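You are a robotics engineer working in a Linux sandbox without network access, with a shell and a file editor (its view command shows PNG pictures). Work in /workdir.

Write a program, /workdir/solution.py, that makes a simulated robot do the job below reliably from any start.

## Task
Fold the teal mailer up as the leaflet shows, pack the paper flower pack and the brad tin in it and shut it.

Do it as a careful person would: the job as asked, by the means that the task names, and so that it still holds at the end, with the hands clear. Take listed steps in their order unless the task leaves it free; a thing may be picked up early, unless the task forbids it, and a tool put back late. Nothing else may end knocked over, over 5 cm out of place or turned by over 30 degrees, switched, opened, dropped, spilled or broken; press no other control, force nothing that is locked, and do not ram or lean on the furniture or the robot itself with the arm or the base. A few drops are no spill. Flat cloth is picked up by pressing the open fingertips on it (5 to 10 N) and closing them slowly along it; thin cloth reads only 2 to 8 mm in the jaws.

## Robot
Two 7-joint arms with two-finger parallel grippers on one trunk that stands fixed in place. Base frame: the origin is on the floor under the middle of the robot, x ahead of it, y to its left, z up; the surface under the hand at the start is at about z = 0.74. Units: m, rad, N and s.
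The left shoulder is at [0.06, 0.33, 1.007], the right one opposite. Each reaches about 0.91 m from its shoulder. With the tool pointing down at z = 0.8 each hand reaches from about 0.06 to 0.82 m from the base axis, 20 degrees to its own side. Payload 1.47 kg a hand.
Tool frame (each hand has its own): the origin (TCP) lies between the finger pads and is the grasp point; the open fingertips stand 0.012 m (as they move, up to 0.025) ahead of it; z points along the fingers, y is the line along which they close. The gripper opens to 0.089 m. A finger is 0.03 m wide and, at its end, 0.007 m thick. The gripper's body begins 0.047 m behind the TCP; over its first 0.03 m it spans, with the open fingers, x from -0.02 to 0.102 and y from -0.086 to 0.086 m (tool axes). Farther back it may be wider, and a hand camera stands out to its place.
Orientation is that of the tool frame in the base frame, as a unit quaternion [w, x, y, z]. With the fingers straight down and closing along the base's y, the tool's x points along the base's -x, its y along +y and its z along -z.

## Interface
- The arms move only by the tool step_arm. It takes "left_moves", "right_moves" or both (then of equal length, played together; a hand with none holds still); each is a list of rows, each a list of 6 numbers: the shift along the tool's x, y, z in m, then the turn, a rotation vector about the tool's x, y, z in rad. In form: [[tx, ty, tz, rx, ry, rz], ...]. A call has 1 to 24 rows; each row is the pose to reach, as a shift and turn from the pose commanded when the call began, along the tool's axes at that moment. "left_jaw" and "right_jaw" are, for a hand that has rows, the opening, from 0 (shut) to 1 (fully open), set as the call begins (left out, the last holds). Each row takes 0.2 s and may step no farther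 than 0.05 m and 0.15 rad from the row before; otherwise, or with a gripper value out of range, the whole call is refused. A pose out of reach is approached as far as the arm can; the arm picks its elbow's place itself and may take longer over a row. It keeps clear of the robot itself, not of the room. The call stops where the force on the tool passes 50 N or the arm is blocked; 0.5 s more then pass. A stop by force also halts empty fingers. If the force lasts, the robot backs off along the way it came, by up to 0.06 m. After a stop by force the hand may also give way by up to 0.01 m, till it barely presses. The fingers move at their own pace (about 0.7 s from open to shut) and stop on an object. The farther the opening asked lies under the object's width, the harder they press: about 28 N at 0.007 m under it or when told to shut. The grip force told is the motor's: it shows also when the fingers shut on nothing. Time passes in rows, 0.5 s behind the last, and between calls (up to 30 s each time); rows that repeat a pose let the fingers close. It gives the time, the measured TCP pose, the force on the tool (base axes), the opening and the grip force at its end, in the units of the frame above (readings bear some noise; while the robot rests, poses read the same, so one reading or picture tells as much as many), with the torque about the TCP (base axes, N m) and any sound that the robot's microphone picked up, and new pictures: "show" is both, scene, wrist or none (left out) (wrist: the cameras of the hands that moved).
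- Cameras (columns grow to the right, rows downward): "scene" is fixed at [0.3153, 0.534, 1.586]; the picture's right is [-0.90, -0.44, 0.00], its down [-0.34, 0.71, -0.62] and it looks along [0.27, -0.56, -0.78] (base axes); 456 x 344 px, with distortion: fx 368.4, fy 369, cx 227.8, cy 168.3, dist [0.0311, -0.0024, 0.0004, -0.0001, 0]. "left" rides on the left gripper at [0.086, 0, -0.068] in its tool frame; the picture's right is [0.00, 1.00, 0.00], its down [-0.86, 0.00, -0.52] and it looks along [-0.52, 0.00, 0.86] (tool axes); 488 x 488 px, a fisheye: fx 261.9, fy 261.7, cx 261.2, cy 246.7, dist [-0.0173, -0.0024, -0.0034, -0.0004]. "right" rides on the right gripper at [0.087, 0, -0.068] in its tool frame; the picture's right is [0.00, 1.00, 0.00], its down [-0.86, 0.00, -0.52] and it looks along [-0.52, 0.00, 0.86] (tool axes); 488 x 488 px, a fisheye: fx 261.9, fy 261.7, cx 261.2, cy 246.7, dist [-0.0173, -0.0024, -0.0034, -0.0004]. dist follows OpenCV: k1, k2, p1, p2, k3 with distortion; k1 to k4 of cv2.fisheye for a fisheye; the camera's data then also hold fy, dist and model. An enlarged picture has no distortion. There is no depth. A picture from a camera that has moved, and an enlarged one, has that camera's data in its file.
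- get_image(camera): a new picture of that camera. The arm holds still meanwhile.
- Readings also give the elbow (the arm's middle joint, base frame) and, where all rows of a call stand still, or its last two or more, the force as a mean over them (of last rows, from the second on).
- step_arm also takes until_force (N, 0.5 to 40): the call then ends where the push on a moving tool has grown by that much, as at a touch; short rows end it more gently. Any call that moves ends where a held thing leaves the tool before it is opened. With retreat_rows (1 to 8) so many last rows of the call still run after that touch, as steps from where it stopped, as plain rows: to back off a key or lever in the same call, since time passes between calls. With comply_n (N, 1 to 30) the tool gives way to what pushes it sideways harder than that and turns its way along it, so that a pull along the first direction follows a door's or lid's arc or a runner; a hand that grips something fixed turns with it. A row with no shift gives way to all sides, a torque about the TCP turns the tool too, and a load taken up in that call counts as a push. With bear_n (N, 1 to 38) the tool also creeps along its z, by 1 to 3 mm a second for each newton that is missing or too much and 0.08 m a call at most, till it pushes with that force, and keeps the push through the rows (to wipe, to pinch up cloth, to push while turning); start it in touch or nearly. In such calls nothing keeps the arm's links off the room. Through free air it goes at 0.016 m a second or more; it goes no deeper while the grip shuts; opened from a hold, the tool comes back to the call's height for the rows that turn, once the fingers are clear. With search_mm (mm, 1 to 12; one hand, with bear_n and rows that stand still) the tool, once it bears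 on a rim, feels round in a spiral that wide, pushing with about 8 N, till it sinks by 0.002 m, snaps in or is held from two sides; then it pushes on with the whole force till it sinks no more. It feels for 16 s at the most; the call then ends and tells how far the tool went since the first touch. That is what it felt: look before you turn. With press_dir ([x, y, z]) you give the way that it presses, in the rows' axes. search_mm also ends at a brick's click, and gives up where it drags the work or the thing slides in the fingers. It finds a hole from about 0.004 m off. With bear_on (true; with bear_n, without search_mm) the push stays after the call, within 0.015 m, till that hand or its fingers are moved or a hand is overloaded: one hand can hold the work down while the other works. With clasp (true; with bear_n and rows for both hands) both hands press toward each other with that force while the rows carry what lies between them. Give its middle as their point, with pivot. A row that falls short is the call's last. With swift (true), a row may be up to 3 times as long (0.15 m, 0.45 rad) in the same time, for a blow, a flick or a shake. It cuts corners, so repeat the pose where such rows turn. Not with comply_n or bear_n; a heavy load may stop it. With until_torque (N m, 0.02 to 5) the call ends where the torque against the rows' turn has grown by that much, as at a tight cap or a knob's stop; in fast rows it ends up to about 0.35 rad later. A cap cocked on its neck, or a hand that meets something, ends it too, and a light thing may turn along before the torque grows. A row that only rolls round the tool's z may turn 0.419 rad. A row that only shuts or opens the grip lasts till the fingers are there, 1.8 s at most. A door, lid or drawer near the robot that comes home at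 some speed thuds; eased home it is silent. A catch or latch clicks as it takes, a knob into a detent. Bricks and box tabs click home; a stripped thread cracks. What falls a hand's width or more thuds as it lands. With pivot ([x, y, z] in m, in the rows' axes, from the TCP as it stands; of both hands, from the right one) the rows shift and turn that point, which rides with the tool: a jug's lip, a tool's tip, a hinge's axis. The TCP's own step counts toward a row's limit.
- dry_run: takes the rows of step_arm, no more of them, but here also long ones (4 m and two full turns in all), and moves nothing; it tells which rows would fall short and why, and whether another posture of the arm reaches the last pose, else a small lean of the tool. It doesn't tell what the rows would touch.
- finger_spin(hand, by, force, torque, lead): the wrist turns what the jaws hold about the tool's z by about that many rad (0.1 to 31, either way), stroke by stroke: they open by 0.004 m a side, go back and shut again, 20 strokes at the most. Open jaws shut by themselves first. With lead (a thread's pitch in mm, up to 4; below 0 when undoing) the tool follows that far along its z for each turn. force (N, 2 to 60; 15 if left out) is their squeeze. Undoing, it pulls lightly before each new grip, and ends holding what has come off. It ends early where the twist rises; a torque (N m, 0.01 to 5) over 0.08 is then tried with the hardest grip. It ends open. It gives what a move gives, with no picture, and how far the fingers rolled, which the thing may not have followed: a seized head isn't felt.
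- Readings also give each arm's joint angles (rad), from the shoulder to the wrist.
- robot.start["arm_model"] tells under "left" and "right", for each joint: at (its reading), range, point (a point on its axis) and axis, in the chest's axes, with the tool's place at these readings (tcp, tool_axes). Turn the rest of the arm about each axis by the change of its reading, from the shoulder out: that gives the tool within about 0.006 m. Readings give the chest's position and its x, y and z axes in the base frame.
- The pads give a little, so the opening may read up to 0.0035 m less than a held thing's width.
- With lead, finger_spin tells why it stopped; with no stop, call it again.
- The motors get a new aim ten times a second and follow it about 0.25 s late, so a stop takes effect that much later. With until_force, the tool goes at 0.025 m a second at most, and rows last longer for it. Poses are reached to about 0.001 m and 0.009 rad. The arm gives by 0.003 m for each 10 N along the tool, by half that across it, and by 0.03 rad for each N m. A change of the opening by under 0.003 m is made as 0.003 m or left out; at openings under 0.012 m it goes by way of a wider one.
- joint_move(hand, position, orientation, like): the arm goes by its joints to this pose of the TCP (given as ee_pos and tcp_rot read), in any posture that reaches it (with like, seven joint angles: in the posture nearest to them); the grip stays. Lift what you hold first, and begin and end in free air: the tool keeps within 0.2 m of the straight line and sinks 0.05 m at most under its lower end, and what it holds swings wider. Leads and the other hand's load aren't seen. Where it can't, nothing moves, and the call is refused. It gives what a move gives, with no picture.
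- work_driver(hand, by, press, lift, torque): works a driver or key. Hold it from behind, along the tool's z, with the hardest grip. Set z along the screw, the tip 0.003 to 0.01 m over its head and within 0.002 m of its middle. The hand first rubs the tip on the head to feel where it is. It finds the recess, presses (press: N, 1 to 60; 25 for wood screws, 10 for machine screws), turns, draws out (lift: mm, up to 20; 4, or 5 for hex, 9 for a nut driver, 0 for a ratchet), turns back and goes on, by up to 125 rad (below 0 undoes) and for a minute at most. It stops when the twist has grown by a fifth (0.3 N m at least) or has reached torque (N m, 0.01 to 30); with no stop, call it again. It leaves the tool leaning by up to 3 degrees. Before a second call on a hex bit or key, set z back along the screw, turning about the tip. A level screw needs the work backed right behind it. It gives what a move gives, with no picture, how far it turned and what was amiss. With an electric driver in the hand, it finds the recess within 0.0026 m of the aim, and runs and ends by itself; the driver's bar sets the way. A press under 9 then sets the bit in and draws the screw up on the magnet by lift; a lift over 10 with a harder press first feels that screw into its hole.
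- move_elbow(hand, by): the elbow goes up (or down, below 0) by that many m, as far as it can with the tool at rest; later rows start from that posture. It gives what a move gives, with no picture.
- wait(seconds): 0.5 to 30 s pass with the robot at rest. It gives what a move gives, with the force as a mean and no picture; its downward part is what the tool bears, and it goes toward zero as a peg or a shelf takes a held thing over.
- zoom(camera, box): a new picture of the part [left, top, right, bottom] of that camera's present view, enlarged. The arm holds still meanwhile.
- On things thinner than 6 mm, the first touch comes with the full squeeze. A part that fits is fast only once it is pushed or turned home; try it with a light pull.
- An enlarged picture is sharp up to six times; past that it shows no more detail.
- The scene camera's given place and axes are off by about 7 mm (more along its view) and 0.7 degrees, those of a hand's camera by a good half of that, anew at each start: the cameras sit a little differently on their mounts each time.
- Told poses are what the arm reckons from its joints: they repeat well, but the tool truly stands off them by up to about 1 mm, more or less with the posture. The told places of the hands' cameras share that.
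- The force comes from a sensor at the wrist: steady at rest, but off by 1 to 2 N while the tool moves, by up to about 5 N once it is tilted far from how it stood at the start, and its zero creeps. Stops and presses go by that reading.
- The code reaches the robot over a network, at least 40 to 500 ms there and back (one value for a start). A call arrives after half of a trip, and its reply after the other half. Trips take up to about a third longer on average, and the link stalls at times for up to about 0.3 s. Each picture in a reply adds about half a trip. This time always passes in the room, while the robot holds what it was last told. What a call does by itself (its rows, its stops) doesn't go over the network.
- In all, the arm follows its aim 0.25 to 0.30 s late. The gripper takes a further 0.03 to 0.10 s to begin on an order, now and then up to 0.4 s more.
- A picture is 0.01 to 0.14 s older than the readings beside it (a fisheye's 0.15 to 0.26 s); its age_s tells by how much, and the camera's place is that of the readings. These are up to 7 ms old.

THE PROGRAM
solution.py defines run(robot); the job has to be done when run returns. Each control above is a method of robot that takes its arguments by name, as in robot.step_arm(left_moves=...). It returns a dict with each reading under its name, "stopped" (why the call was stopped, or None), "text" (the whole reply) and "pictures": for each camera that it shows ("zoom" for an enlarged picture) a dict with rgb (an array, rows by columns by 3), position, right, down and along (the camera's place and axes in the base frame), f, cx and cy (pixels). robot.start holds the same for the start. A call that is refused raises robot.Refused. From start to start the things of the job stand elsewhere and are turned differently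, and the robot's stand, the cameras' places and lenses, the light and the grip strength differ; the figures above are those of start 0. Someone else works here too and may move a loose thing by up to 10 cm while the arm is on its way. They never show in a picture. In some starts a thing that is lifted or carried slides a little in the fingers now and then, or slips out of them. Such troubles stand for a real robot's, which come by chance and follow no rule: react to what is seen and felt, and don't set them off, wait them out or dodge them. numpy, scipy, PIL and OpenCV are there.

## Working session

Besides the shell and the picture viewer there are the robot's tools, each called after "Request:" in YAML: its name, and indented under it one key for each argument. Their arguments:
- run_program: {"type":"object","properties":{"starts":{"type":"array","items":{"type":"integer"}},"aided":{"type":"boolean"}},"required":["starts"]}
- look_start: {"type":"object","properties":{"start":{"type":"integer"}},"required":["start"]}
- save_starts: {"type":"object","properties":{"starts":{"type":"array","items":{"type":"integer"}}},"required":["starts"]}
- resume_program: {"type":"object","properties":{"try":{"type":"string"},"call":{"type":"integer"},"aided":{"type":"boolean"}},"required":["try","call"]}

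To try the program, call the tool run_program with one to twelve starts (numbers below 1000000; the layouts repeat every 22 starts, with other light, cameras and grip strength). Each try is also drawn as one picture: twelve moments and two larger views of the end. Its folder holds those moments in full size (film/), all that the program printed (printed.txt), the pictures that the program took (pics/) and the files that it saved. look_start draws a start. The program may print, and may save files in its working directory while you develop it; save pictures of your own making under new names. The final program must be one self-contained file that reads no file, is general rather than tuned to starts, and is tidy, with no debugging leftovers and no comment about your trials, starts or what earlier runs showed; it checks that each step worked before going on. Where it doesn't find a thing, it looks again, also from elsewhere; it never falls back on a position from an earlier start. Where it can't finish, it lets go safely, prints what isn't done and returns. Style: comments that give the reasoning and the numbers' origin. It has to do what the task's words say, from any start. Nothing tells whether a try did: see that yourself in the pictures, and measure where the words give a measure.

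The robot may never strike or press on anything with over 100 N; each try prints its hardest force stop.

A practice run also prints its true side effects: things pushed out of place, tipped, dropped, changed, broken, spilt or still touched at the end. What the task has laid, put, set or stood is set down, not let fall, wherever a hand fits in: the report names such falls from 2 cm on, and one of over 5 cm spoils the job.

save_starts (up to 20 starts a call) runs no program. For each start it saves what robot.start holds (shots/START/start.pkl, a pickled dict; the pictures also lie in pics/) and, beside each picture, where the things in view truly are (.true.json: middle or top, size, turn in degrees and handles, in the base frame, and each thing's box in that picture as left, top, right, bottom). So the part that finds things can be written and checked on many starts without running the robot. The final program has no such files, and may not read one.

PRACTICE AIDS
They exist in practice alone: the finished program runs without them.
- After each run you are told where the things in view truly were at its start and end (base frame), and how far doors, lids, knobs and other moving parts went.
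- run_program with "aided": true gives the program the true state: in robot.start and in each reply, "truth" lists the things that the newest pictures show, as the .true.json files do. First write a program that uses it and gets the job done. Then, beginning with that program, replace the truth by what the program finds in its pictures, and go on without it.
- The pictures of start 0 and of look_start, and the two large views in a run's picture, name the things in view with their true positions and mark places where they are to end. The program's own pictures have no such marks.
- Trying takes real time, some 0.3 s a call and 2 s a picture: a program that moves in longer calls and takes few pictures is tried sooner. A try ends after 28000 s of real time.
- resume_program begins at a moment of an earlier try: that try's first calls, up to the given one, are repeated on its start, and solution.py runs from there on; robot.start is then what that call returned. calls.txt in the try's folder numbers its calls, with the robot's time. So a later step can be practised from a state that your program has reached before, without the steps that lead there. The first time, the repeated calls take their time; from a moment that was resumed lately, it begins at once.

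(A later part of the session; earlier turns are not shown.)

```bash
cd /workdir; cat w/s3_vision.py
```

```text
# ---------------------------------------------------------------------------------------------
# Vision
# ---------------------------------------------------------------------------------------------

TEAL = 0.15                 # (G - R) / (G + R): over 0.3 on the card, under 0.05 on all near it
OWN_HAND_ROW = 390          # below this row a wrist camera sees only its own hand


class View:
    """A wrist camera's picture.  `mount` (shift, rotation vector) corrects its told pose."""

    def __init__(self, hand, picture, mount):
        self.hand = hand
        self.told = rigid(np.c_[picture["right"], picture["down"], picture["along"]],
                          1000 * np.array(picture["position"]))
        self.focal = vec(picture["f"], picture["fy"])
        self.centre = vec(picture["cx"], picture["cy"])
        self.dist = np.array(picture["dist"])
        self.rgb = np.float32(picture["rgb"])
        smooth = cv2.GaussianBlur(self.rgb, (0, 0), 0.7)
        self.green = smooth[..., 1] - smooth[..., 0]
        self.teal = self.green / (smooth[..., 1] + smooth[..., 0] + 20)
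        self.remount(mount)

    def remount(self, mount):
        self.pose = moved(self.told, mount[:3], np.radians(mount[3:]))
        self.eye = self.pose[:3, 3]

    def project(self, points):
        """OpenCV's fisheye model."""
        local = (points - self.eye) @ self.pose[:3, :3]
        radius = np.hypot(local[..., 0], local[..., 1]) + 1e-9
        angle = np.minimum(np.arctan2(radius, local[..., 2]), 1.5)
        bent = angle * np.polyval(np.r_[self.dist[::-1], 1], angle ** 2)
        return local[..., :2] * (bent / radius)[..., None] * self.focal + self.centre

    def shows(self, pixels):
        """Inside the picture and the lens's circle (1.05 rad), and above the hand."""
        return ((pixels > 3).all(-1) & (pixels[..., 0] < self.rgb.shape[1] - 4)
                & (pixels[..., 1] < OWN_HAND_ROW)
                & (np.linalg.norm((pixels - self.centre) / self.focal, axis=-1) < 1.05))

    @staticmethod
    def sample(image, pixels):
        pixels = np.float32(pixels)
        return cv2.remap(image, pixels[..., 0], pixels[..., 1], cv2.INTER_LINEAR)

    def plan(self, image, xs, ys, z):
        """An image laid onto a level grid (rows are x, columns y), and which cells it shows."""
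        grid = np.stack(np.meshgrid(xs, ys, [z], indexing="ij"), -1)[:, :, 0]
        pixels = self.project(grid)
        return self.sample(image, pixels), self.shows(pixels)


def find_blank(views, z):
    """The flat blank's rough place, by matching its outline to a plan of what is teal."""
    cell, half = 4, 72
    xs, ys = np.arange(0, 1100, cell), np.arange(-700, 700, cell)
    evidence = np.zeros((len(xs), len(ys)), np.float32)
    for view in views:
        teal, shown = view.plan(view.teal, xs, ys, z)
        evidence += np.where(teal > TEAL, 1, -1) * shown / np.float32(len(views))
    best = (-1, None)
    for yaw in range(-180, 180, 4):
        blank = np.zeros((2 * half + 1, 2 * half + 1), np.uint8)
        for panel in PANELS:
            corners = apply(turn(Z, yaw), panel.border)[:, 1::-1] / cell + half
            cv2.fillPoly(blank, [np.int32(np.round(corners))], 1)
        scores = cv2.matchTemplate(evidence, np.float32(blank), cv2.TM_CCORR) / blank.sum()
        row, column = np.unravel_index(scores.argmax(), scores.shape)
        if scores[row, column] > best[0]:
            best = (scores[row, column], flat_shape(xs[row + half], ys[column + half], z, yaw))
    return best[1] if best[0] > 0.4 else None


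def find_table_edge(views, shape):
    """The x of the table's near edge, which runs along y: the strongest line in front of the
    blank's middle.  The median along the line disregards what overhangs it."""
    xs, ys = np.arange(270, shape["x"], 1.0), np.arange(-260, 260, 4.0)
    steps = []
    for view in views:
        rgb, shown = view.plan(view.rgb, xs, ys, shape["z"])
        change = np.linalg.norm(np.log(rgb[6:] + 10) - np.log(rgb[:-6] + 10), axis=2)
        steps.append(change * (shown[6:] & shown[:-6]))
    strength = cv2.GaussianBlur(np.median(np.mean(steps, 0), axis=1), (1, 7), 0).ravel()
    return xs[strength.argmax() + 3] if strength.max() > 0.05 else None


def cover(view, shape):
    """Which pixels, at half size, the mailer would cover."""
    mask = np.zeros((view.teal.shape[0] // 2, view.teal.shape[1] // 2), np.uint8)
    poses = panel_poses(shape)
    borders = [apply(poses[panel.name], panel.border) for panel in PANELS]
    pixels = np.int32(view.project(np.vstack(borders)) * 8 - 4)
    for polygon in np.split(pixels, np.cumsum([len(border) for border in borders])[:-1]):
        cv2.fillPoly(mask, [polygon], 1, shift=4)
    return mask > 0


def rough_fit(views, shape, joints):
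    """Try the place and each of these joints over its range, one at a time, for the shape that
    covers most teal and least else.  What the outline doesn't show stays as expected."""
    evidence = []
    for view in views:
        teal = cv2.resize(view.teal, None, fx=0.5, fy=0.5, interpolation=cv2.INTER_AREA)
        pixels = 2.0 * np.indices(teal.shape)[::-1].transpose(1, 2, 0)
        evidence.append(np.where(teal > TEAL, 1, -1) * view.shows(pixels))
    expected, shape = shape, dict(shape)

    def score(trial):
        surprise = sum(abs(trial[name] - expected[name]) for name in joints)
        return sum(e[cover(view, trial)].sum() for view, e in zip(views, evidence)) - surprise

    for reach, spacing in ((120, 12), (36, 6), (12, 3), (4, 2)):
        for name in PLACE + tuple(joints):
            offsets = np.arange(-reach, reach + 1, spacing) * (0.4 if name == "yaw" else 1)
            values = [value for value in shape[name] + offsets
                      if name in PLACE or -15 <= value <= 150]
            shape[name] = max(values, key=lambda value: score({**shape, name: value}))
    return shape


def outline_points(shape):
    poses = panel_poses(shape)
    return np.vstack([apply(poses[panel.name], panel.points) for panel in PANELS])


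def depth_of_card(poses, eye, points):
    """Along the rays through these points: the nearest card, as a share of the way there."""
    nearest = np.full(len(points), np.inf)
    for panel in PANELS:
        back = np.linalg.inv(poses[panel.name])
        start, rays = apply(back, eye), (points - eye) @ back[:3, :3].T
        share = (CARD / 2 - start[2]) / np.where(np.abs(rays[:, 2]) < 1e-6, 1e-6, rays[:, 2])
        hit = (share > 0) & panel.covers(start + share[:, None] * rays)
        nearest = np.where(hit, np.minimum(nearest, share), nearest)
    return nearest


def match_edges(view, shape, reach):
    """Look for the model's edges within `reach` pixels.  Against the room an edge is a step from
    teal to not teal; against more card a cut edge shows as a brown line.  Returns the outline
    points that were found, their normals in the picture and their places along these normals,
    and how many points ought to show."""
    poses = panel_poses(shape)
    points = outline_points(shape)
    tangents = np.vstack([panel.tangents @ poses[panel.name][:3, :3].T for panel in PANELS])
    faces = np.vstack([np.tile(poses[panel.name][:3, 2], (len(panel.cut), 1)) for panel in PANELS])
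    cut = np.concatenate([panel.cut for panel in PANELS])
    outward = np.cross(tangents, faces)
    rays = unit(points - view.eye)
    across = unit(np.cross(tangents, rays))
    across *= np.where((across * outward).sum(1) < 0, -1, 1)[:, None]

    pixels = view.project(points)
    along = unit(view.project(points + tangents) - pixels)
    normals = along[:, ::-1] * (1, -1)
    scale = ((view.project(points + across) - pixels) * normals).sum(1)
    normals *= np.sign(scale)[:, None]
    # The teal face nearest the camera ends off the card's middle plane, and folds bulge out.
    near_face = -np.sign((faces * rays).sum(1)) * (faces * across).sum(1)
    step_offset = np.abs(scale) * CARD / 2 * np.where(cut, near_face, np.abs(near_face))

    clear = (view.shows(pixels) & (np.abs((tangents * rays).sum(1)) < 0.9)
             & (depth_of_card(poses, view.eye, points + outward) > 0.98))
    free = np.all([np.isinf(depth_of_card(poses, view.eye, points + k * across))
                   for k in (2.5, 5)], 0)
    backed_by_card = np.isfinite(depth_of_card(poses, view.eye, points - 4 * across))
    step = clear & free & backed_by_card
    line = clear & ~free & backed_by_card & cut & ((outward * rays).sum(1) < -0.45)

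    offsets = np.arange(-reach - 3, reach + 3.1, 0.5)
    probes = pixels[:, None] + offsets[:, None] * normals[:, None]
    green, teal = view.sample(view.green, probes), view.sample(view.teal, probes) > TEAL

    def at(profile, pixel):
        first = int(2 * pixel) + 6
        return profile[:, first:first + 4 * reach + 1]

    drop = (at(green, -1) - at(green, 1)) * (at(teal, -2.5) & ~at(teal, 2.5))
    dip = (np.minimum(at(green, -2.5), at(green, 2.5)) - at(green, 0)) * (at(teal, -3) & at(teal, 3))
    response = np.where(step[:, None], drop, dip * (dip > 0.6 * at(green, 0)))
    best = (response * np.exp(-(at(offsets[None], 0) / reach) ** 2)).argmax(1)
    index = np.arange(len(points))
    window = np.abs(np.arange(response.shape[1]) - best[:, None]) <= 3
    peak = (response * window).max(1)
    weights = np.maximum(response - peak[:, None] / 2, 0) * window
    found = (step | line) & (peak > 8)
    where = (weights * at(offsets[None], 0)).sum(1) / (weights.sum(1) + 1e-9)
    places = (pixels * normals).sum(1) + where - step * step_offset
    return index[found], normals[found], places[found], step


def fine_fit(views, shape, joints, mounts=None):
    """Gauss-Newton fit of the place and these joints to the edges in the pictures; with `mounts`
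    also of the cameras' mounts, which are changed in place.  Returns the shape and the share of
    its outline that the pictures bear out."""
    names = PLACE + tuple(joints)
    hands = sorted(mounts or ())
    # How far each unknown may be off; a mount is off most along the camera's view.
    spread = np.r_[[10.0] * len(names), [3, 3, 7, 0.4, 0.4, 0.4] * len(hands)]
    prior = np.r_[[shape[name] for name in names], np.zeros(6 * len(hands))]
    values = np.concatenate([prior[:len(names)]] + [mounts[hand] for hand in hands])

    def adopt(values):
        for k, hand in enumerate(hands):
            mounts[hand] = values[len(names) + 6 * k:][:6]
        for view in views if hands else ():
            view.remount(mounts[view.hand])
        return {**shape, **dict(zip(names, values))}

    def misfit(values, matches):
        points = outline_points(adopt(values))
        return np.concatenate([(view.project(points[index]) * normals).sum(1) - places
                               for view, (index, normals, places, _) in zip(views, matches)])

    for reach in (10, 8, 6, 4, 3, 3):
        matches = [match_edges(view, adopt(values), reach) for view in views]
        errors = misfit(values, matches)
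        slopes = np.array([(misfit(values + 0.01 * nudge, matches) - errors) / 0.01
                           for nudge in np.eye(len(values))]).T
        change = np.zeros(len(values))
        for tolerance in (0.5 * reach, 0.3 * reach, 0.2 * reach):
            weights = 1 / (1 + ((errors + slopes @ change) / tolerance) ** 2) ** 2
            change = -np.linalg.solve(slopes.T * weights @ slopes + np.diag(spread ** -2),
                                      slopes.T * weights @ errors + (values - prior) / spread ** 2)
        values = values + change
    on_outline = np.concatenate([step[index] for index, _, _, step in matches])
    confirmed = (on_outline & (np.abs(misfit(values, matches)) < 1.5)).sum()
    return adopt(values), confirmed / max(1, sum(match[3].sum() for match in matches))


class Thing:
    """One of the things to pack.  `tint` tells from colours, divided by the table's, how much
    they are its own (0 to 1); `label` is the share of its top's width that has another colour;
    `slot` is where along the mailer it is to lie."""

    HEIGHT = 18
    DRAWING, PATCH = 111, 161       # cells of 1 mm across a drawing and the patch it is sought in

    def __init__(self, name, length, width, tint, label, slot):
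        self.name, self.length, self.width = name, length, width
        self.tint, self.label, self.slot = tint, label, slot
        self.oblong = length > width
        self.place = None           # x, y and the heading of its length

    def find(self, views, z, edge):
        """Its place, by matching a drawing of it to plans at half its height."""
        xs, ys, level = np.arange(edge, 830.0), np.arange(-600, 600.0), z + self.HEIGHT / 2
        best = (0.55, None)
        for view in views:
            for evidence, enough, label, doubt in self.clues(*view.plan(view.rgb, xs, ys, level)):
                for patch, centre in self.patches(evidence, enough):
                    spot = vec(xs[0], ys[0]) + centre
                    for heading in range(-90, 90, 2) if self.oblong else (0,):
                        drawing = self.drawing(view.eye - (*spot, level), heading, label)
                        scores = cv2.matchTemplate(patch, drawing, cv2.TM_CCOEFF_NORMED)
                        _, score, _, cell = cv2.minMaxLoc(scores)
                        if score - doubt > best[0]:
                            place = spot + cell[::-1] - (self.PATCH - self.DRAWING) / 2
                            best = (score - doubt, vec(*place, heading))
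        return best[1]

    def clues(self, rgb, shown):
        """Its own colour, also where glare leaves just a trace of it; and whatever isn't teal,
        which sets it off inside the mailer but holds for the other thing too."""
        rgb = cv2.GaussianBlur(rgb, (0, 0), 1)
        warm = shown & (rgb[..., 0] > 0.9 * rgb[..., 1]) & (rgb[..., 0] > 30)
        if warm.any():
            tint = self.tint(*(rgb / np.median(rgb[warm], axis=0) + 0.08).transpose(2, 0, 1))
            yield tint * shown, 0.6, self.label, 0
            yield tint * shown, 0.2, self.label, 0.05
            yield 1.0 * warm, 1, 0, 0.25

    def patches(self, evidence, enough):
        """Each blot of about its size by itself, with the row and column of its middle.  Grain
        makes faint blots too, but none with a core of full colour."""
        faint = np.clip(evidence / enough, 0, 1)
        disc = cv2.getStructuringElement(cv2.MORPH_ELLIPSE, (17, 17))
        count, blots, boxes, centres = cv2.connectedComponentsWithStats(np.uint8(faint > 0.4))
        for blot in range(1, count):
            if (0.6 * self.width < boxes[blot, 2:4].max() < 1.7 * self.length
                    and (evidence[blots == blot] > 0.6).sum() > 60):
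                alone = np.float32(faint * cv2.dilate(np.uint8(blots == blot), disc))
                patch = cv2.getRectSubPix(alone, (self.PATCH,) * 2, tuple(centres[blot]))
                yield cv2.morphologyEx(patch, cv2.MORPH_CLOSE, disc), centres[blot][::-1]

    def drawing(self, eye, heading, label):
        """How it shows in the plan, seen from `eye` (counted from its middle)."""
        if self.oblong:
            rim = vec((1, 1, 0), (1, -1, 0), (-1, -1, 0), (-1, 1, 0))
        else:
            rim = vec(*[(cos(angle), sin(angle), 0) for angle in range(0, 360, 15)])
        rim = apply(turn(Z, heading), rim * (self.length / 2, self.width / 2, 0))
        top, bottom = rim + self.HEIGHT / 2 * Z, rim - self.HEIGHT / 2 * Z
        image = np.zeros((self.DRAWING,) * 2, np.float32)
        layers = [(np.vstack([top, bottom]), 1), (top * (label, label, 1), 0)]
        for points, value in layers[:2 if label else 1]:
            seen = eye + (points - eye) * (eye[2] / (eye[2] - points[:, 2:]))
            cells = np.int32(16 * (seen[:, 1::-1] + self.DRAWING // 2))
            cv2.fillConvexPoly(image, cv2.convexHull(cells), value, shift=4)
        return cv2.GaussianBlur(image, (0, 0), 1)


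def pink(red, green, blue):
    return np.minimum((red + blue) / (2 * green) - 1.03, red / green - 0.96) / 0.1


def gold(red, green, blue):
    return (np.minimum(red, green) / blue - 1.1) / 0.3
```

```bash
cd /workdir; cat w/s4_poses.py w/dev.py; cat w/lg.sh w/ll.sh
```

```text
# ---------------------------------------------------------------------------------------------
# Tool poses, in the mailer's frame unless said otherwise
#
# Shut fingers are stiff and make a tip of 30 x 13.  Open ones yield at about 3 N on their backs,
# so anything firmer than that is done with shut fingers or between the pads.
# ---------------------------------------------------------------------------------------------

TIP = 25                    # shut fingertips ahead of the TCP
FINGER_WIDTH, FINGER_THICKNESS = 30, 6.5


def tip_offset(gap):
    """The fingers swing on 55 mm links, so their tips draw back as they open."""
    return vec(0, 0, np.sqrt(55 ** 2 - (gap / 2 - 8.5) ** 2) - 54.4)


def facing(back, camera):
    """Tool axes with the hand toward `back` of the tips and its camera on the side `camera`."""
    z = -unit(vec(*back))
    x = unit(camera - z * (z @ camera))
    return np.c_[x, np.cross(z, x), z]


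def tilted(hand, outward, camera, toward_robot=0):
    """Tool axes that lean to the hand's own side, that lean swung round toward the robot."""
    return facing((-sin(outward) * sin(toward_robot), SIDE[hand] * sin(outward) * cos(toward_robot),
                   cos(outward)), camera)


def tool(point, axes, offset=(0, 0, 0)):
    """The pose that puts the tip, or the place `offset` from it in tool axes, on a point."""
    return rigid(axes, point - axes @ (TIP * Z + offset))


def backed(pose, distance):
    return pose @ shift(z=-distance)


def survey_pose(hand, x, y):
    """Base frame: as the hand starts, but tilted so that its camera sees the table's edge too."""
    return rigid(facing((sin(15), 0, cos(15)), -X), (x, SIDE[hand] * y, 1050))


def viewpoint(hand, x=510, y=200, z=930):
    """Base frame: sees the mailer from the side, where every wall's lean shows."""
    return tool(vec(x, SIDE[hand] * y, z), tilted(hand, 62, Z))


def corner_pose(hand, end, clearance, z):
    """Shut tip in the corner between a side strip and the back (end 1) or front (-1) ear."""
    return tool(vec(end * (STRIP_U + FINGER_WIDTH / 2 + clearance),
                    SIDE[hand] * (EAR_V + FINGER_THICKNESS + clearance), z), facing(Z, X))


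PINCH_HEIGHT = 35           # of the fingertips on the front wall, from its hinge


def wall_grip(hand, fold, slant, v, camera, pitch=0):
    """Pinch on the front wall.  The hand stands in the wall's plane, `slant` to the side;
    `pitch` raises the floor about the back hinge."""
    along = vec(-cos(pitch + fold), 0, sin(pitch + fold))
    outward = SIDE[hand] * Y
    hinge = vec(FLOOR_U - 2 * FLOOR_U * cos(pitch), 0, CARD / 2 + 2 * FLOOR_U * sin(pitch))
    return tool(hinge + v * outward + PINCH_HEIGHT * along,
                facing(cos(slant) * along + sin(slant) * outward,
                       camera * (sin(slant) * along - cos(slant) * outward)))


# In line with the wall, to get a finger under it; from the side, to swing the floor over the
# lid; from above, to hold the mailer with room for the other hand.
FORK = {"slant": 0, "v": 55, "camera": 1}
SWING = {"slant": 65, "v": 65, "camera": 1}
VISE = {"slant": 20, "v": 45, "camera": -1}


def scoop(hand, fold, gap):
    """Open jaws at a slope of 45, the lower pad under the front wall's edge.  The pads grip too
    well for the edge to slide on them, so one point of the pad follows the edge's arc."""
    slope = wall_grip(hand, 45, **FORK)[:3, :3]
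    edge = vec(-FLOOR_U - WALL * cos(fold), SIDE[hand] * FORK["v"], CARD / 2 + WALL * sin(fold))
    lower = -np.sign(slope[2, 1])
    return tool(edge, slope, tip_offset(gap) + (0, lower * (gap - CARD) / 2, PINCH_HEIGHT - WALL))


def ear_pose(hand, u, v, z=30, toward_robot=0):
    """The shut tip's upper corner, low enough to pass under the leaning back wall."""
    return tool(vec(u, SIDE[hand] * v, z), tilted(hand, 55, Z, toward_robot), (13, 0, -3))


def ear_push(hand, end, fold):
    """The tip behind the back (end 1) or front (-1) ear, 38 from its hinge.  The back wall
    gives way outward by up to 19 late in the fold; the tip follows it, clear of the wing."""
    hinge_u, swing = FLOOR_U, 0
    if end > 0:
        hinge_u += 1.5 + 19 * np.clip((fold - 100) / 80, 0, 1)
        swing = 25 * np.clip((fold - 70) / 70, 0, 1)
    return ear_pose(hand, end * (hinge_u - 38 * sin(fold) + 6 * cos(fold)),
                    WALL_V + 38 * cos(fold) + 6 * sin(fold), toward_robot=swing)


def wedge_pose(hand, lean, radius=58.3, rock=0):
    """The shut tip's rear corner on the back ear's chamfer, the back wall leaning out by `lean`.
    The chamfer lies about 59 from the wall's hinge, 56 degrees above the floor, and nearly square
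    to that radius: so the tip presses on it and rolls the wall upright by friction."""
    tilt = 10.5 - lean + rock
    point = vec(FLOOR_U - radius * cos(55.8 + lean), SIDE[hand] * 82,
                CARD / 2 + radius * sin(55.8 + lean))
    return tool(point, facing((-sin(tilt), SIDE[hand] * sin(8), cos(tilt)), -X), (-16, 0, 0.6))


def side_grip(hand, z=14):
    """Pinch on both ears of a side at once, or on its finished wall; it leans off the lid."""
    return tool(vec(0, SIDE[hand] * WALL_V, z), facing((-sin(11), 0, cos(11)), -X))


ROLL_GAP = 36               # the jaws' opening while they roll a side strip over the ears


def roll_pose(hand, v, z, tilt, gap, pad):
    """Tip of the inner (pad 1) or outer (-1) pad, or of both (0), at a place in the side's cross
    section.  At u = -16 the hand clears the wing."""
    v, z = vec(v, z) + pad * gap / 2 * vec(cos(tilt), -sin(tilt))
    return tool(vec(-16, SIDE[hand] * v, z), tilted(hand, tilt, -X), tip_offset(gap))


def strip_push(hand, outer, inner, reach, tilt, lift=0):
    """The inner finger's back under the inner wall, `reach` from its hinge.  `outer` is the outer
    wall's slope, `inner` the fold from there on and `lift` the slope of the floor."""
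    def toward(angle):
        return vec(cos(angle), sin(angle))

    point = (vec(-FLOOR_V, CARD / 2) + 2 * FLOOR_V * toward(lift) + WALL * toward(outer)
             + TOP * toward(outer + inner / 2) + reach * toward(outer + inner)
             + 5 * toward(outer + inner - 90) + 3.5 * toward(-tilt))
    return roll_pose(hand, *point, tilt, ROLL_GAP, 1)


def thing_grip(x, y, heading, z, gap):
    """Grip across a flat thing that stands at height z, the tips 4 off the ground.  At heading 0
    the hand leans toward the robot and has its camera on that side, both clear of the lid."""
    along = vec(cos(heading), sin(heading), 0)
    return tool(vec(x, y, z + 7), facing(cos(10) * Z - sin(10) * along, -along), tip_offset(gap))


class Lid:
    """Poses on the lid; its `lean` counts from upright (0) to shut (90)."""

    BRACE_GAP = 67

    def __init__(self, shape):
        wall = shape["back wall"]
        self.hinge = vec(FLOOR_U + WALL * cos(wall), 0, CARD / 2 + WALL * sin(wall))
        self.lean = wall + shape["lid"] - 90

    @staticmethod
    def axes(lean):
        """Along the lid, and out of its inner face."""
        return vec(-sin(lean), 0, cos(lean)), vec(-cos(lean), 0, -sin(lean))

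    def wing_grip(self, hand, fold, lean):
        """Near the wing's root, so that the fingers stay above the side wall as the wing enters."""
        along, inward = self.axes(lean)
        outward = SIDE[hand] * Y
        wing = cos(fold) * outward + sin(fold) * inward
        return tool(self.hinge + 70 * along + LID_V * outward + 22 * wing,
                    facing(cos(25) * along + sin(25) * wing, sin(25) * along - cos(25) * wing))

    def flap_grip(self, hand, fold):
        along, inward = self.axes(self.lean)
        outward = SIDE[hand] * Y
        flap = cos(fold) * along + sin(fold) * inward
        return tool(self.hinge + LID * along + 50 * outward + 28 * flap,
                    facing(cos(65) * flap + sin(65) * outward, cos(65) * outward - sin(65) * flap))

    def brace(self, hand, lean):
        """Open jaws from the side, astride the back hinge: one fingertip stands behind the back
        wall and the other on the lid.  Both are loaded edgewise, where they are stiff."""
        along, inward = self.axes(lean)
        behind = self.hinge + (CARD / 2 + 1, 0, -10)
        upon = self.hinge + 61 * along - CARD / 2 * inward
        normal = unit(np.cross(Y, upon - behind))
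        return tool((behind + upon) / 2,
                    facing(cos(55) * normal + sin(55) * SIDE[hand] * Y, normal),
                    tip_offset(self.BRACE_GAP) - FINGER_WIDTH / 2 * X)

    def press(self, hand, lean):
        """The upright shut tip near the lid's front edge, its side on the robot's side first."""
        along, inward = self.axes(lean)
        axes = facing(Z, SIDE[hand] * Y)
        edge = -np.sign(axes[0, 1]) * 5 * np.clip((90 - lean) / 15, 0, 1)
        return tool(self.hinge + 85 * along - CARD / 2 * inward, axes, (0, edge, 0))

    def flap_push(self, hand, lean, fold, reach, clearance=0):
        """The shut tip on the flap's outer face, leaning away from the hand on the lid."""
        along, inward = self.axes(lean)
        flap = cos(fold) * along + sin(fold) * inward
        outside = sin(fold) * along - cos(fold) * inward
        point = self.hinge + LID * along + reach * flap + (CARD / 2 + 5 + clearance) * outside
        return tool(point, facing((-sin(40), 0, cos(40)), -SIDE[hand] * Y), (0, 0, -4))


# ======================= development only =======================
import pickle, sys, time as _time
CHEAT = False
_print = print
def print(*a, loud=False):
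    with open('dev.txt', 'a') as fh: _print(*a, file=fh)
    if not str(a[0]).startswith(('[', '  ')): _print(f'[{SPY.n}]', *a)
FROM = None      # name of the step to begin with when resuming
UNTIL = None
np.set_printoptions(precision=1, suppress=True, linewidth=200)
TN = {'tuck flap': 'flap', 'left lid wing': 'left wing', 'right lid wing': 'right wing'}
short = lambda k: ''.join(w[0] for w in k.split()).upper() if ' ' in k else k


class Spy:
    def __init__(s, robot):
        s.r = robot; s.Refused = robot.Refused; s.start = robot.start; s.n = 0; s.T = {}; s.fresh = set(); s.note(robot.start)
        s.pics = []
    def note(s, r):
        t = r.get('truth')
        if t:
            for x in (t['things'] if isinstance(t, dict) else t):
                k = x['name'].replace('teal mailer ', ''); k = TN.get(k, k); s.T[k] = x; s.fresh.add(k)
    def __getattr__(s, name):
        def call(**k):
            if name != 'get_image': s.fresh = set()
            r = getattr(s.r, name)(**k); s.n += 1; s.note(r)
            if name == 'get_image': s.pics.append((k['camera'], r['pictures'][k['camera']]))
            else:
                f = sys._getframe(); o = []
                while f:
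                    if f.f_code.co_filename == __file__ and f.f_code.co_name not in ('call', '_call', 'run', '<lambda>', 'move'): o.append(f.f_code.co_name[:12])
                    f = f.f_back
                job = s.job; out = f'{s.n} {name[0]} ' + '>'.join([x for i,x in enumerate(o) if x not in o[:i]][:2][::-1])
                F = frame_of(job.shape) if job.shape else np.eye(4)
                for h in HANDS:
                    if h + '_moves' in k or k.get('hand') == h or np.abs(r[h + '_wrist_force']).max() > 4:
                        w, x, y, z = r[h + '_tcp_rot']; T = rigid(Rotation.from_quat([x, y, z, w]).as_matrix(), 1000 * np.array(r[h + '_ee_pos']))
                        out += f" {h[0].upper()}{apply(np.linalg.inv(F) @ T, TIP * Z)} F{np.array(r[h + '_wrist_force'])} g{1000 * r[h + '_finger_gap']:.1f} e{np.linalg.norm((T - job.arms.aim[h])[:3, 3]):.1f}"
                        if name == 'joint_move': out += f" q{np.round(r[h + '_joint angles'], 2).tolist()}"
                x = [l for l in r['text'].split('\n') if not l.startswith(('left_', 'right_', 'chest', 'time', 'taken', 'stops so')) and l.strip() and 'joints allow' not in l]
                if x: out += ' | ' + ' '.join(x)[:200]
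                if s.fresh: out += ' || ' + s.brief()
                with open('log.txt', 'a') as fh: fh.write(' '.join(out.split()).replace('[ ', '[').replace(' ]', ']') + '\n')
            return r
        return call
    def brief(s):
        m = s.T.get('teal mailer'); o = ''
        if 'teal mailer' in s.fresh: o = f"M({1000*m['centre'][0]:.0f},{1000*m['centre'][1]:.0f},{wrap(m['yaw']+90):.0f},t{m['tilt']}) "
        return o + ' '.join(f"{short(k)}={v['now']:.0f}" for k, v in s.T.items() if k in s.fresh and abs(v.get('now', 0)) > .9)
    def shape(s, old):
        m = s.T['teal mailer']; out = dict(old)
        out.update(x=1000 * m['centre'][0], y=1000 * m['centre'][1], yaw=wrap(m['yaw'] + 90))
        for pair in ('outer wall', 'wall top', 'back ear'):
            a, b = 'left ' + pair, 'right ' + pair
            if a in s.fresh and b in s.fresh and pair == 'outer wall':
                d = np.array(s.T[a]['pivot']) - s.T[b]['pivot']; out['yaw'] = np.degrees(np.arctan2(d[1], d[0])) - 90
        for k in out:
            if k in s.fresh and 'now' in s.T[k]: out[k] = s.T[k]['now']
        return out


class DevJob(Job):
    def record(s, kind, before, joints=()):
        spy = s.arms.robot; true = spy.shape(s.shape) if spy.T else None
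        pickle.dump(dict(kind=kind, pics=spy.pics, before=before, after=s.shape, true=true, T=spy.T, fresh=spy.fresh, joints=joints, mounts=s.mounts, edge=s.edge), open(f'look{spy.n:03d}.pkl', 'wb')); spy.pics = []
        names = PLACE + tuple(joints)
        if true: print(f'[{spy.n}] {kind}', ' '.join(f"{short(k)}={true[k]:.0f}({s.shape[k] - true[k]:+.1f}{'' if k in spy.fresh or k in PLACE else '?'})" for k in names))
        else: print(f'[{spy.n}] {kind}', ' '.join(f"{short(k)}={s.shape[k]:.1f}" for k in names))
        if CHEAT and true: s.shape = true
    def survey(s):
        if FROM is None:
            super().survey(); s.record('survey', None); T = s.arms.robot.T
            print('  edge', s.edge, s.mounts, [(t.place, t.name in T and T[t.name]['centre'][:2], t.name in T and T[t.name]['yaw']) for t in s.things])
        else:
            st = pickle.loads(STATE); s.shape, s.edge, s.mounts = st['shape'], st['edge'], st['mounts']
            for t, p in zip(s.things, st['places']): t.place = p
    def look(s, joints):
        before = dict(s.shape)
        try: super().look(joints)
        except Failure:
            if not (CHEAT and s.arms.robot.T): raise
            print('  LOST')
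        finally: s.record('look', before, joints)
    def back_wall_error(s):
        before = dict(s.shape); super().back_wall_error(); s.record('wall', before, WALLS[1:])
        return s.shape['back wall'] - 88
    def steps(s):
        on = FROM is None
        for step in super().steps():
            on = on or step[0] == FROM
            if not on: continue
            print(f'[{s.arms.robot.n}] == {step[0]}')
            pickle.dump(dict(shape={k: float(v) for k, v in s.shape.items()}, edge=s.edge, mounts=s.mounts, places=[t.place for t in s.things], n=s.arms.robot.n), open(f"state_{step[0].replace(' ', '_')}.pkl", 'wb'))
            yield step
            if step[0] == UNTIL: return


_find = Thing.find
def _find_logged(thing, views, z, edge):
    p = _find(thing, views, z, edge); spy = SPY; t = spy.T.get(thing.name)
    if len(spy.pics) <= 2:
        pickle.dump(dict(kind='thing', name=thing.name, pics=spy.pics, T=spy.T, fresh=spy.fresh, mounts=spy.job.mounts, z=z), open(f'thing{spy.n:03d}.pkl', 'wb')); spy.pics = []
    true = t and vec(1000 * t['centre'][0], 1000 * t['centre'][1], wrap(t['yaw'], 180))
    print(f'[{spy.n}]   {thing.name}', p, '' if t is None or p is None else (p - true) * (1, 1, thing.oblong))
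    return true if CHEAT and t and thing.name in spy.fresh else p
Thing.find = _find_logged


def run(robot):
    global SPY
    SPY = Spy(robot); job = SPY.job = DevJob(SPY)
    try: job.run(); print('ALL DONE', SPY.n)
    except (Failure, Miss) as trouble:
        job.let_go(); print(f"Not done: {trouble}")


def run_probe(robot):
    global SPY
    SPY = Spy(robot); job = SPY.job = DevJob(SPY); job.survey()
    try: probe(job)
    except (Failure, Miss) as trouble: print(f"Not done: {trouble}")
#!/bin/bash
# lg.sh [from to] : log lines of the newest run (or RUN=nnn) without the travel calls
cd /workdir; d=$(ls -dt runs/${RUN}*/ | head -1); echo $d
if [ -z "$1" ]; then cut -c1-250 $d/dev.txt; else awk -v a=$1 -v b=$2 '$1>=a && $1<=b' $d/log.txt | if [ -z "$ALL" ]; then grep -v -E '^[0-9]+ [sj] ([a-z_>]*travel|travel>_change_post|[a-z_]*>park) [^|]*(\|\| .*)?$'; else cat; fi | cut -c1-${W:-200}; fi
W=${W:-230} /workdir/w/lg.sh ${1:-0} ${2:-999} | sed -E 's/ (RIW|LIW|RWT|LWT|RFE|LFE|RBE|LBE|ROW|LOW|BW|FW)=[0-9]+//g; s/s run_probe>probe//'
```

```bash
cd /workdir; sed -n 352,412p w/s5_task.py; cat w/t_wall2.py
```

```text
        self.move({hand: [behind(thing.slot - 4 * way, z) for z in (CARD, WALL + 20)]}, step=20)

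    def in_slot(self, thing):
        place = self.place_in_tray(thing)
        return place is not None and np.sign(thing.slot) * (thing.slot - place[1]) < 6

    def packed(self, thing):
        """Look into the mailer from just over the top of its upright flap."""
        hand = "left" if thing.slot > 0 else "right"
        over = frame_of(self.shape) @ thing_grip(15, 2 * thing.slot, 0, 235, 0)
        thing.place = thing.find(self.views_from({hand: over}, "down"), TABLE_Z + CARD, self.edge)
        self.arms.park([hand])
        return self.in_slot(thing)

    # -- Front and back wall ----------------------------------------------------------------

    def bring_to_edge(self):
        """Friction alone doesn't move the blank truly, so two shut tips, down on the table, cage
        it by opposite corners and carry it."""
        way = self.way_to(self.station("edge"))
        for thing in self.things:
            self.set_aside(thing, way + [{**self.shape, **self.station("fold")}])
        self.look(())
        # The blank lags by the cage's play.
        goal = self.station("edge")
        goal["x"] += np.clip(goal["x"] - self.shape["x"], -3, 3)
        way = self.way_to(goal)

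        def corners(end, clearance, heights):
            return {hand: corner_pose(hand, end * SIDE[hand], clearance, heights[hand])
                    for hand in HANDS}

        def level(z):
            return dict.fromkeys(HANDS, z)

        def strain(end):
            tips = {hand: (frame_of(self.shape) @ pose)[:2, 3]
                    for hand, pose in corners(end, 6, level(0)).items()}
            return max(np.linalg.norm(tip - (60, SIDE[hand] * 330))
                       + 1000 * (tip[0] < self.edge + 5) for hand, tip in tips.items())

        def go(clearance, heights, **options):
            self.move({hand: [pose] for hand, pose in corners(end, clearance, heights).items()},
                      **options)

        end = min((1, -1), key=strain)
        self.travel(corners(end, 6, level(40)), "far", 0)
        go(6, level(7), until_force=5)
        # The arms stand off their told places by up to 1, so each feels for the table itself.
        heights = {}
        for hand, pose in corners(end, 6, level(-6)).items():
            self.arms.touch(hand, frame_of(self.shape) @ pose)
            heights[hand] = apply(self.arms.tcp(hand), TIP * Z)[2] - TABLE_Z - 0.3
            if heights[hand] > CARD / 2:
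                raise Miss(f"the {hand} hand has come down on the card")
            self.lift_off(hand, 7)
        go(6, heights, step=4)
        # Squeezed, the card would slip under a tip: the cage has play till it has come to rest.
        go(2, heights, step=3)
        self.arms.move({hand: [frame_of(shape) @ pose for shape in way]
                        for hand, pose in corners(end, 2, heights).items()}, step=5)
from vlib import *
from multiprocessing import Pool
import time
def one(f):
    L=pickle.load(open(f,'rb'))
    if L['kind']!='wall': return
    T=L['T']; V=views(L)[-2:]; b=dict(L['before']); second=b['right outer wall']>30
    if second: b.update({'right outer wall':44,'right wall top':7,'right inner wall':6})
    out=f"{f[-23:-4]} {int(second)}"; J=WALLS+(strip('right')[:1] if second else ())
    for db,df in ((0,0),(12,0),(0,12),(25,25)):
        e={**b,'back wall':88+db,'front wall':90+df}
        s,m=fine_fit(V,e,J); r=rough_fit(V,e,J); r2={**e,**{k:r[k] for k in J}}; s2,m2=fine_fit(V,r2,J)
        out+=f" | {s['back wall']-T['back wall']['now']:+4.1f} {s['front wall']-T['front wall']['now']:+3.0f} > {s2['back wall']-T['back wall']['now']:+4.1f} {s2['front wall']-T['front wall']['now']:+3.0f}"
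    return out
if __name__=='__main__':
    F=sorted(glob.glob('/workdir/runs/058_*/look*.pkl')+glob.glob('/workdir/runs/060_*/look*.pkl'))
    for o in Pool(4).map(one,F):
        if o: print(o)
```

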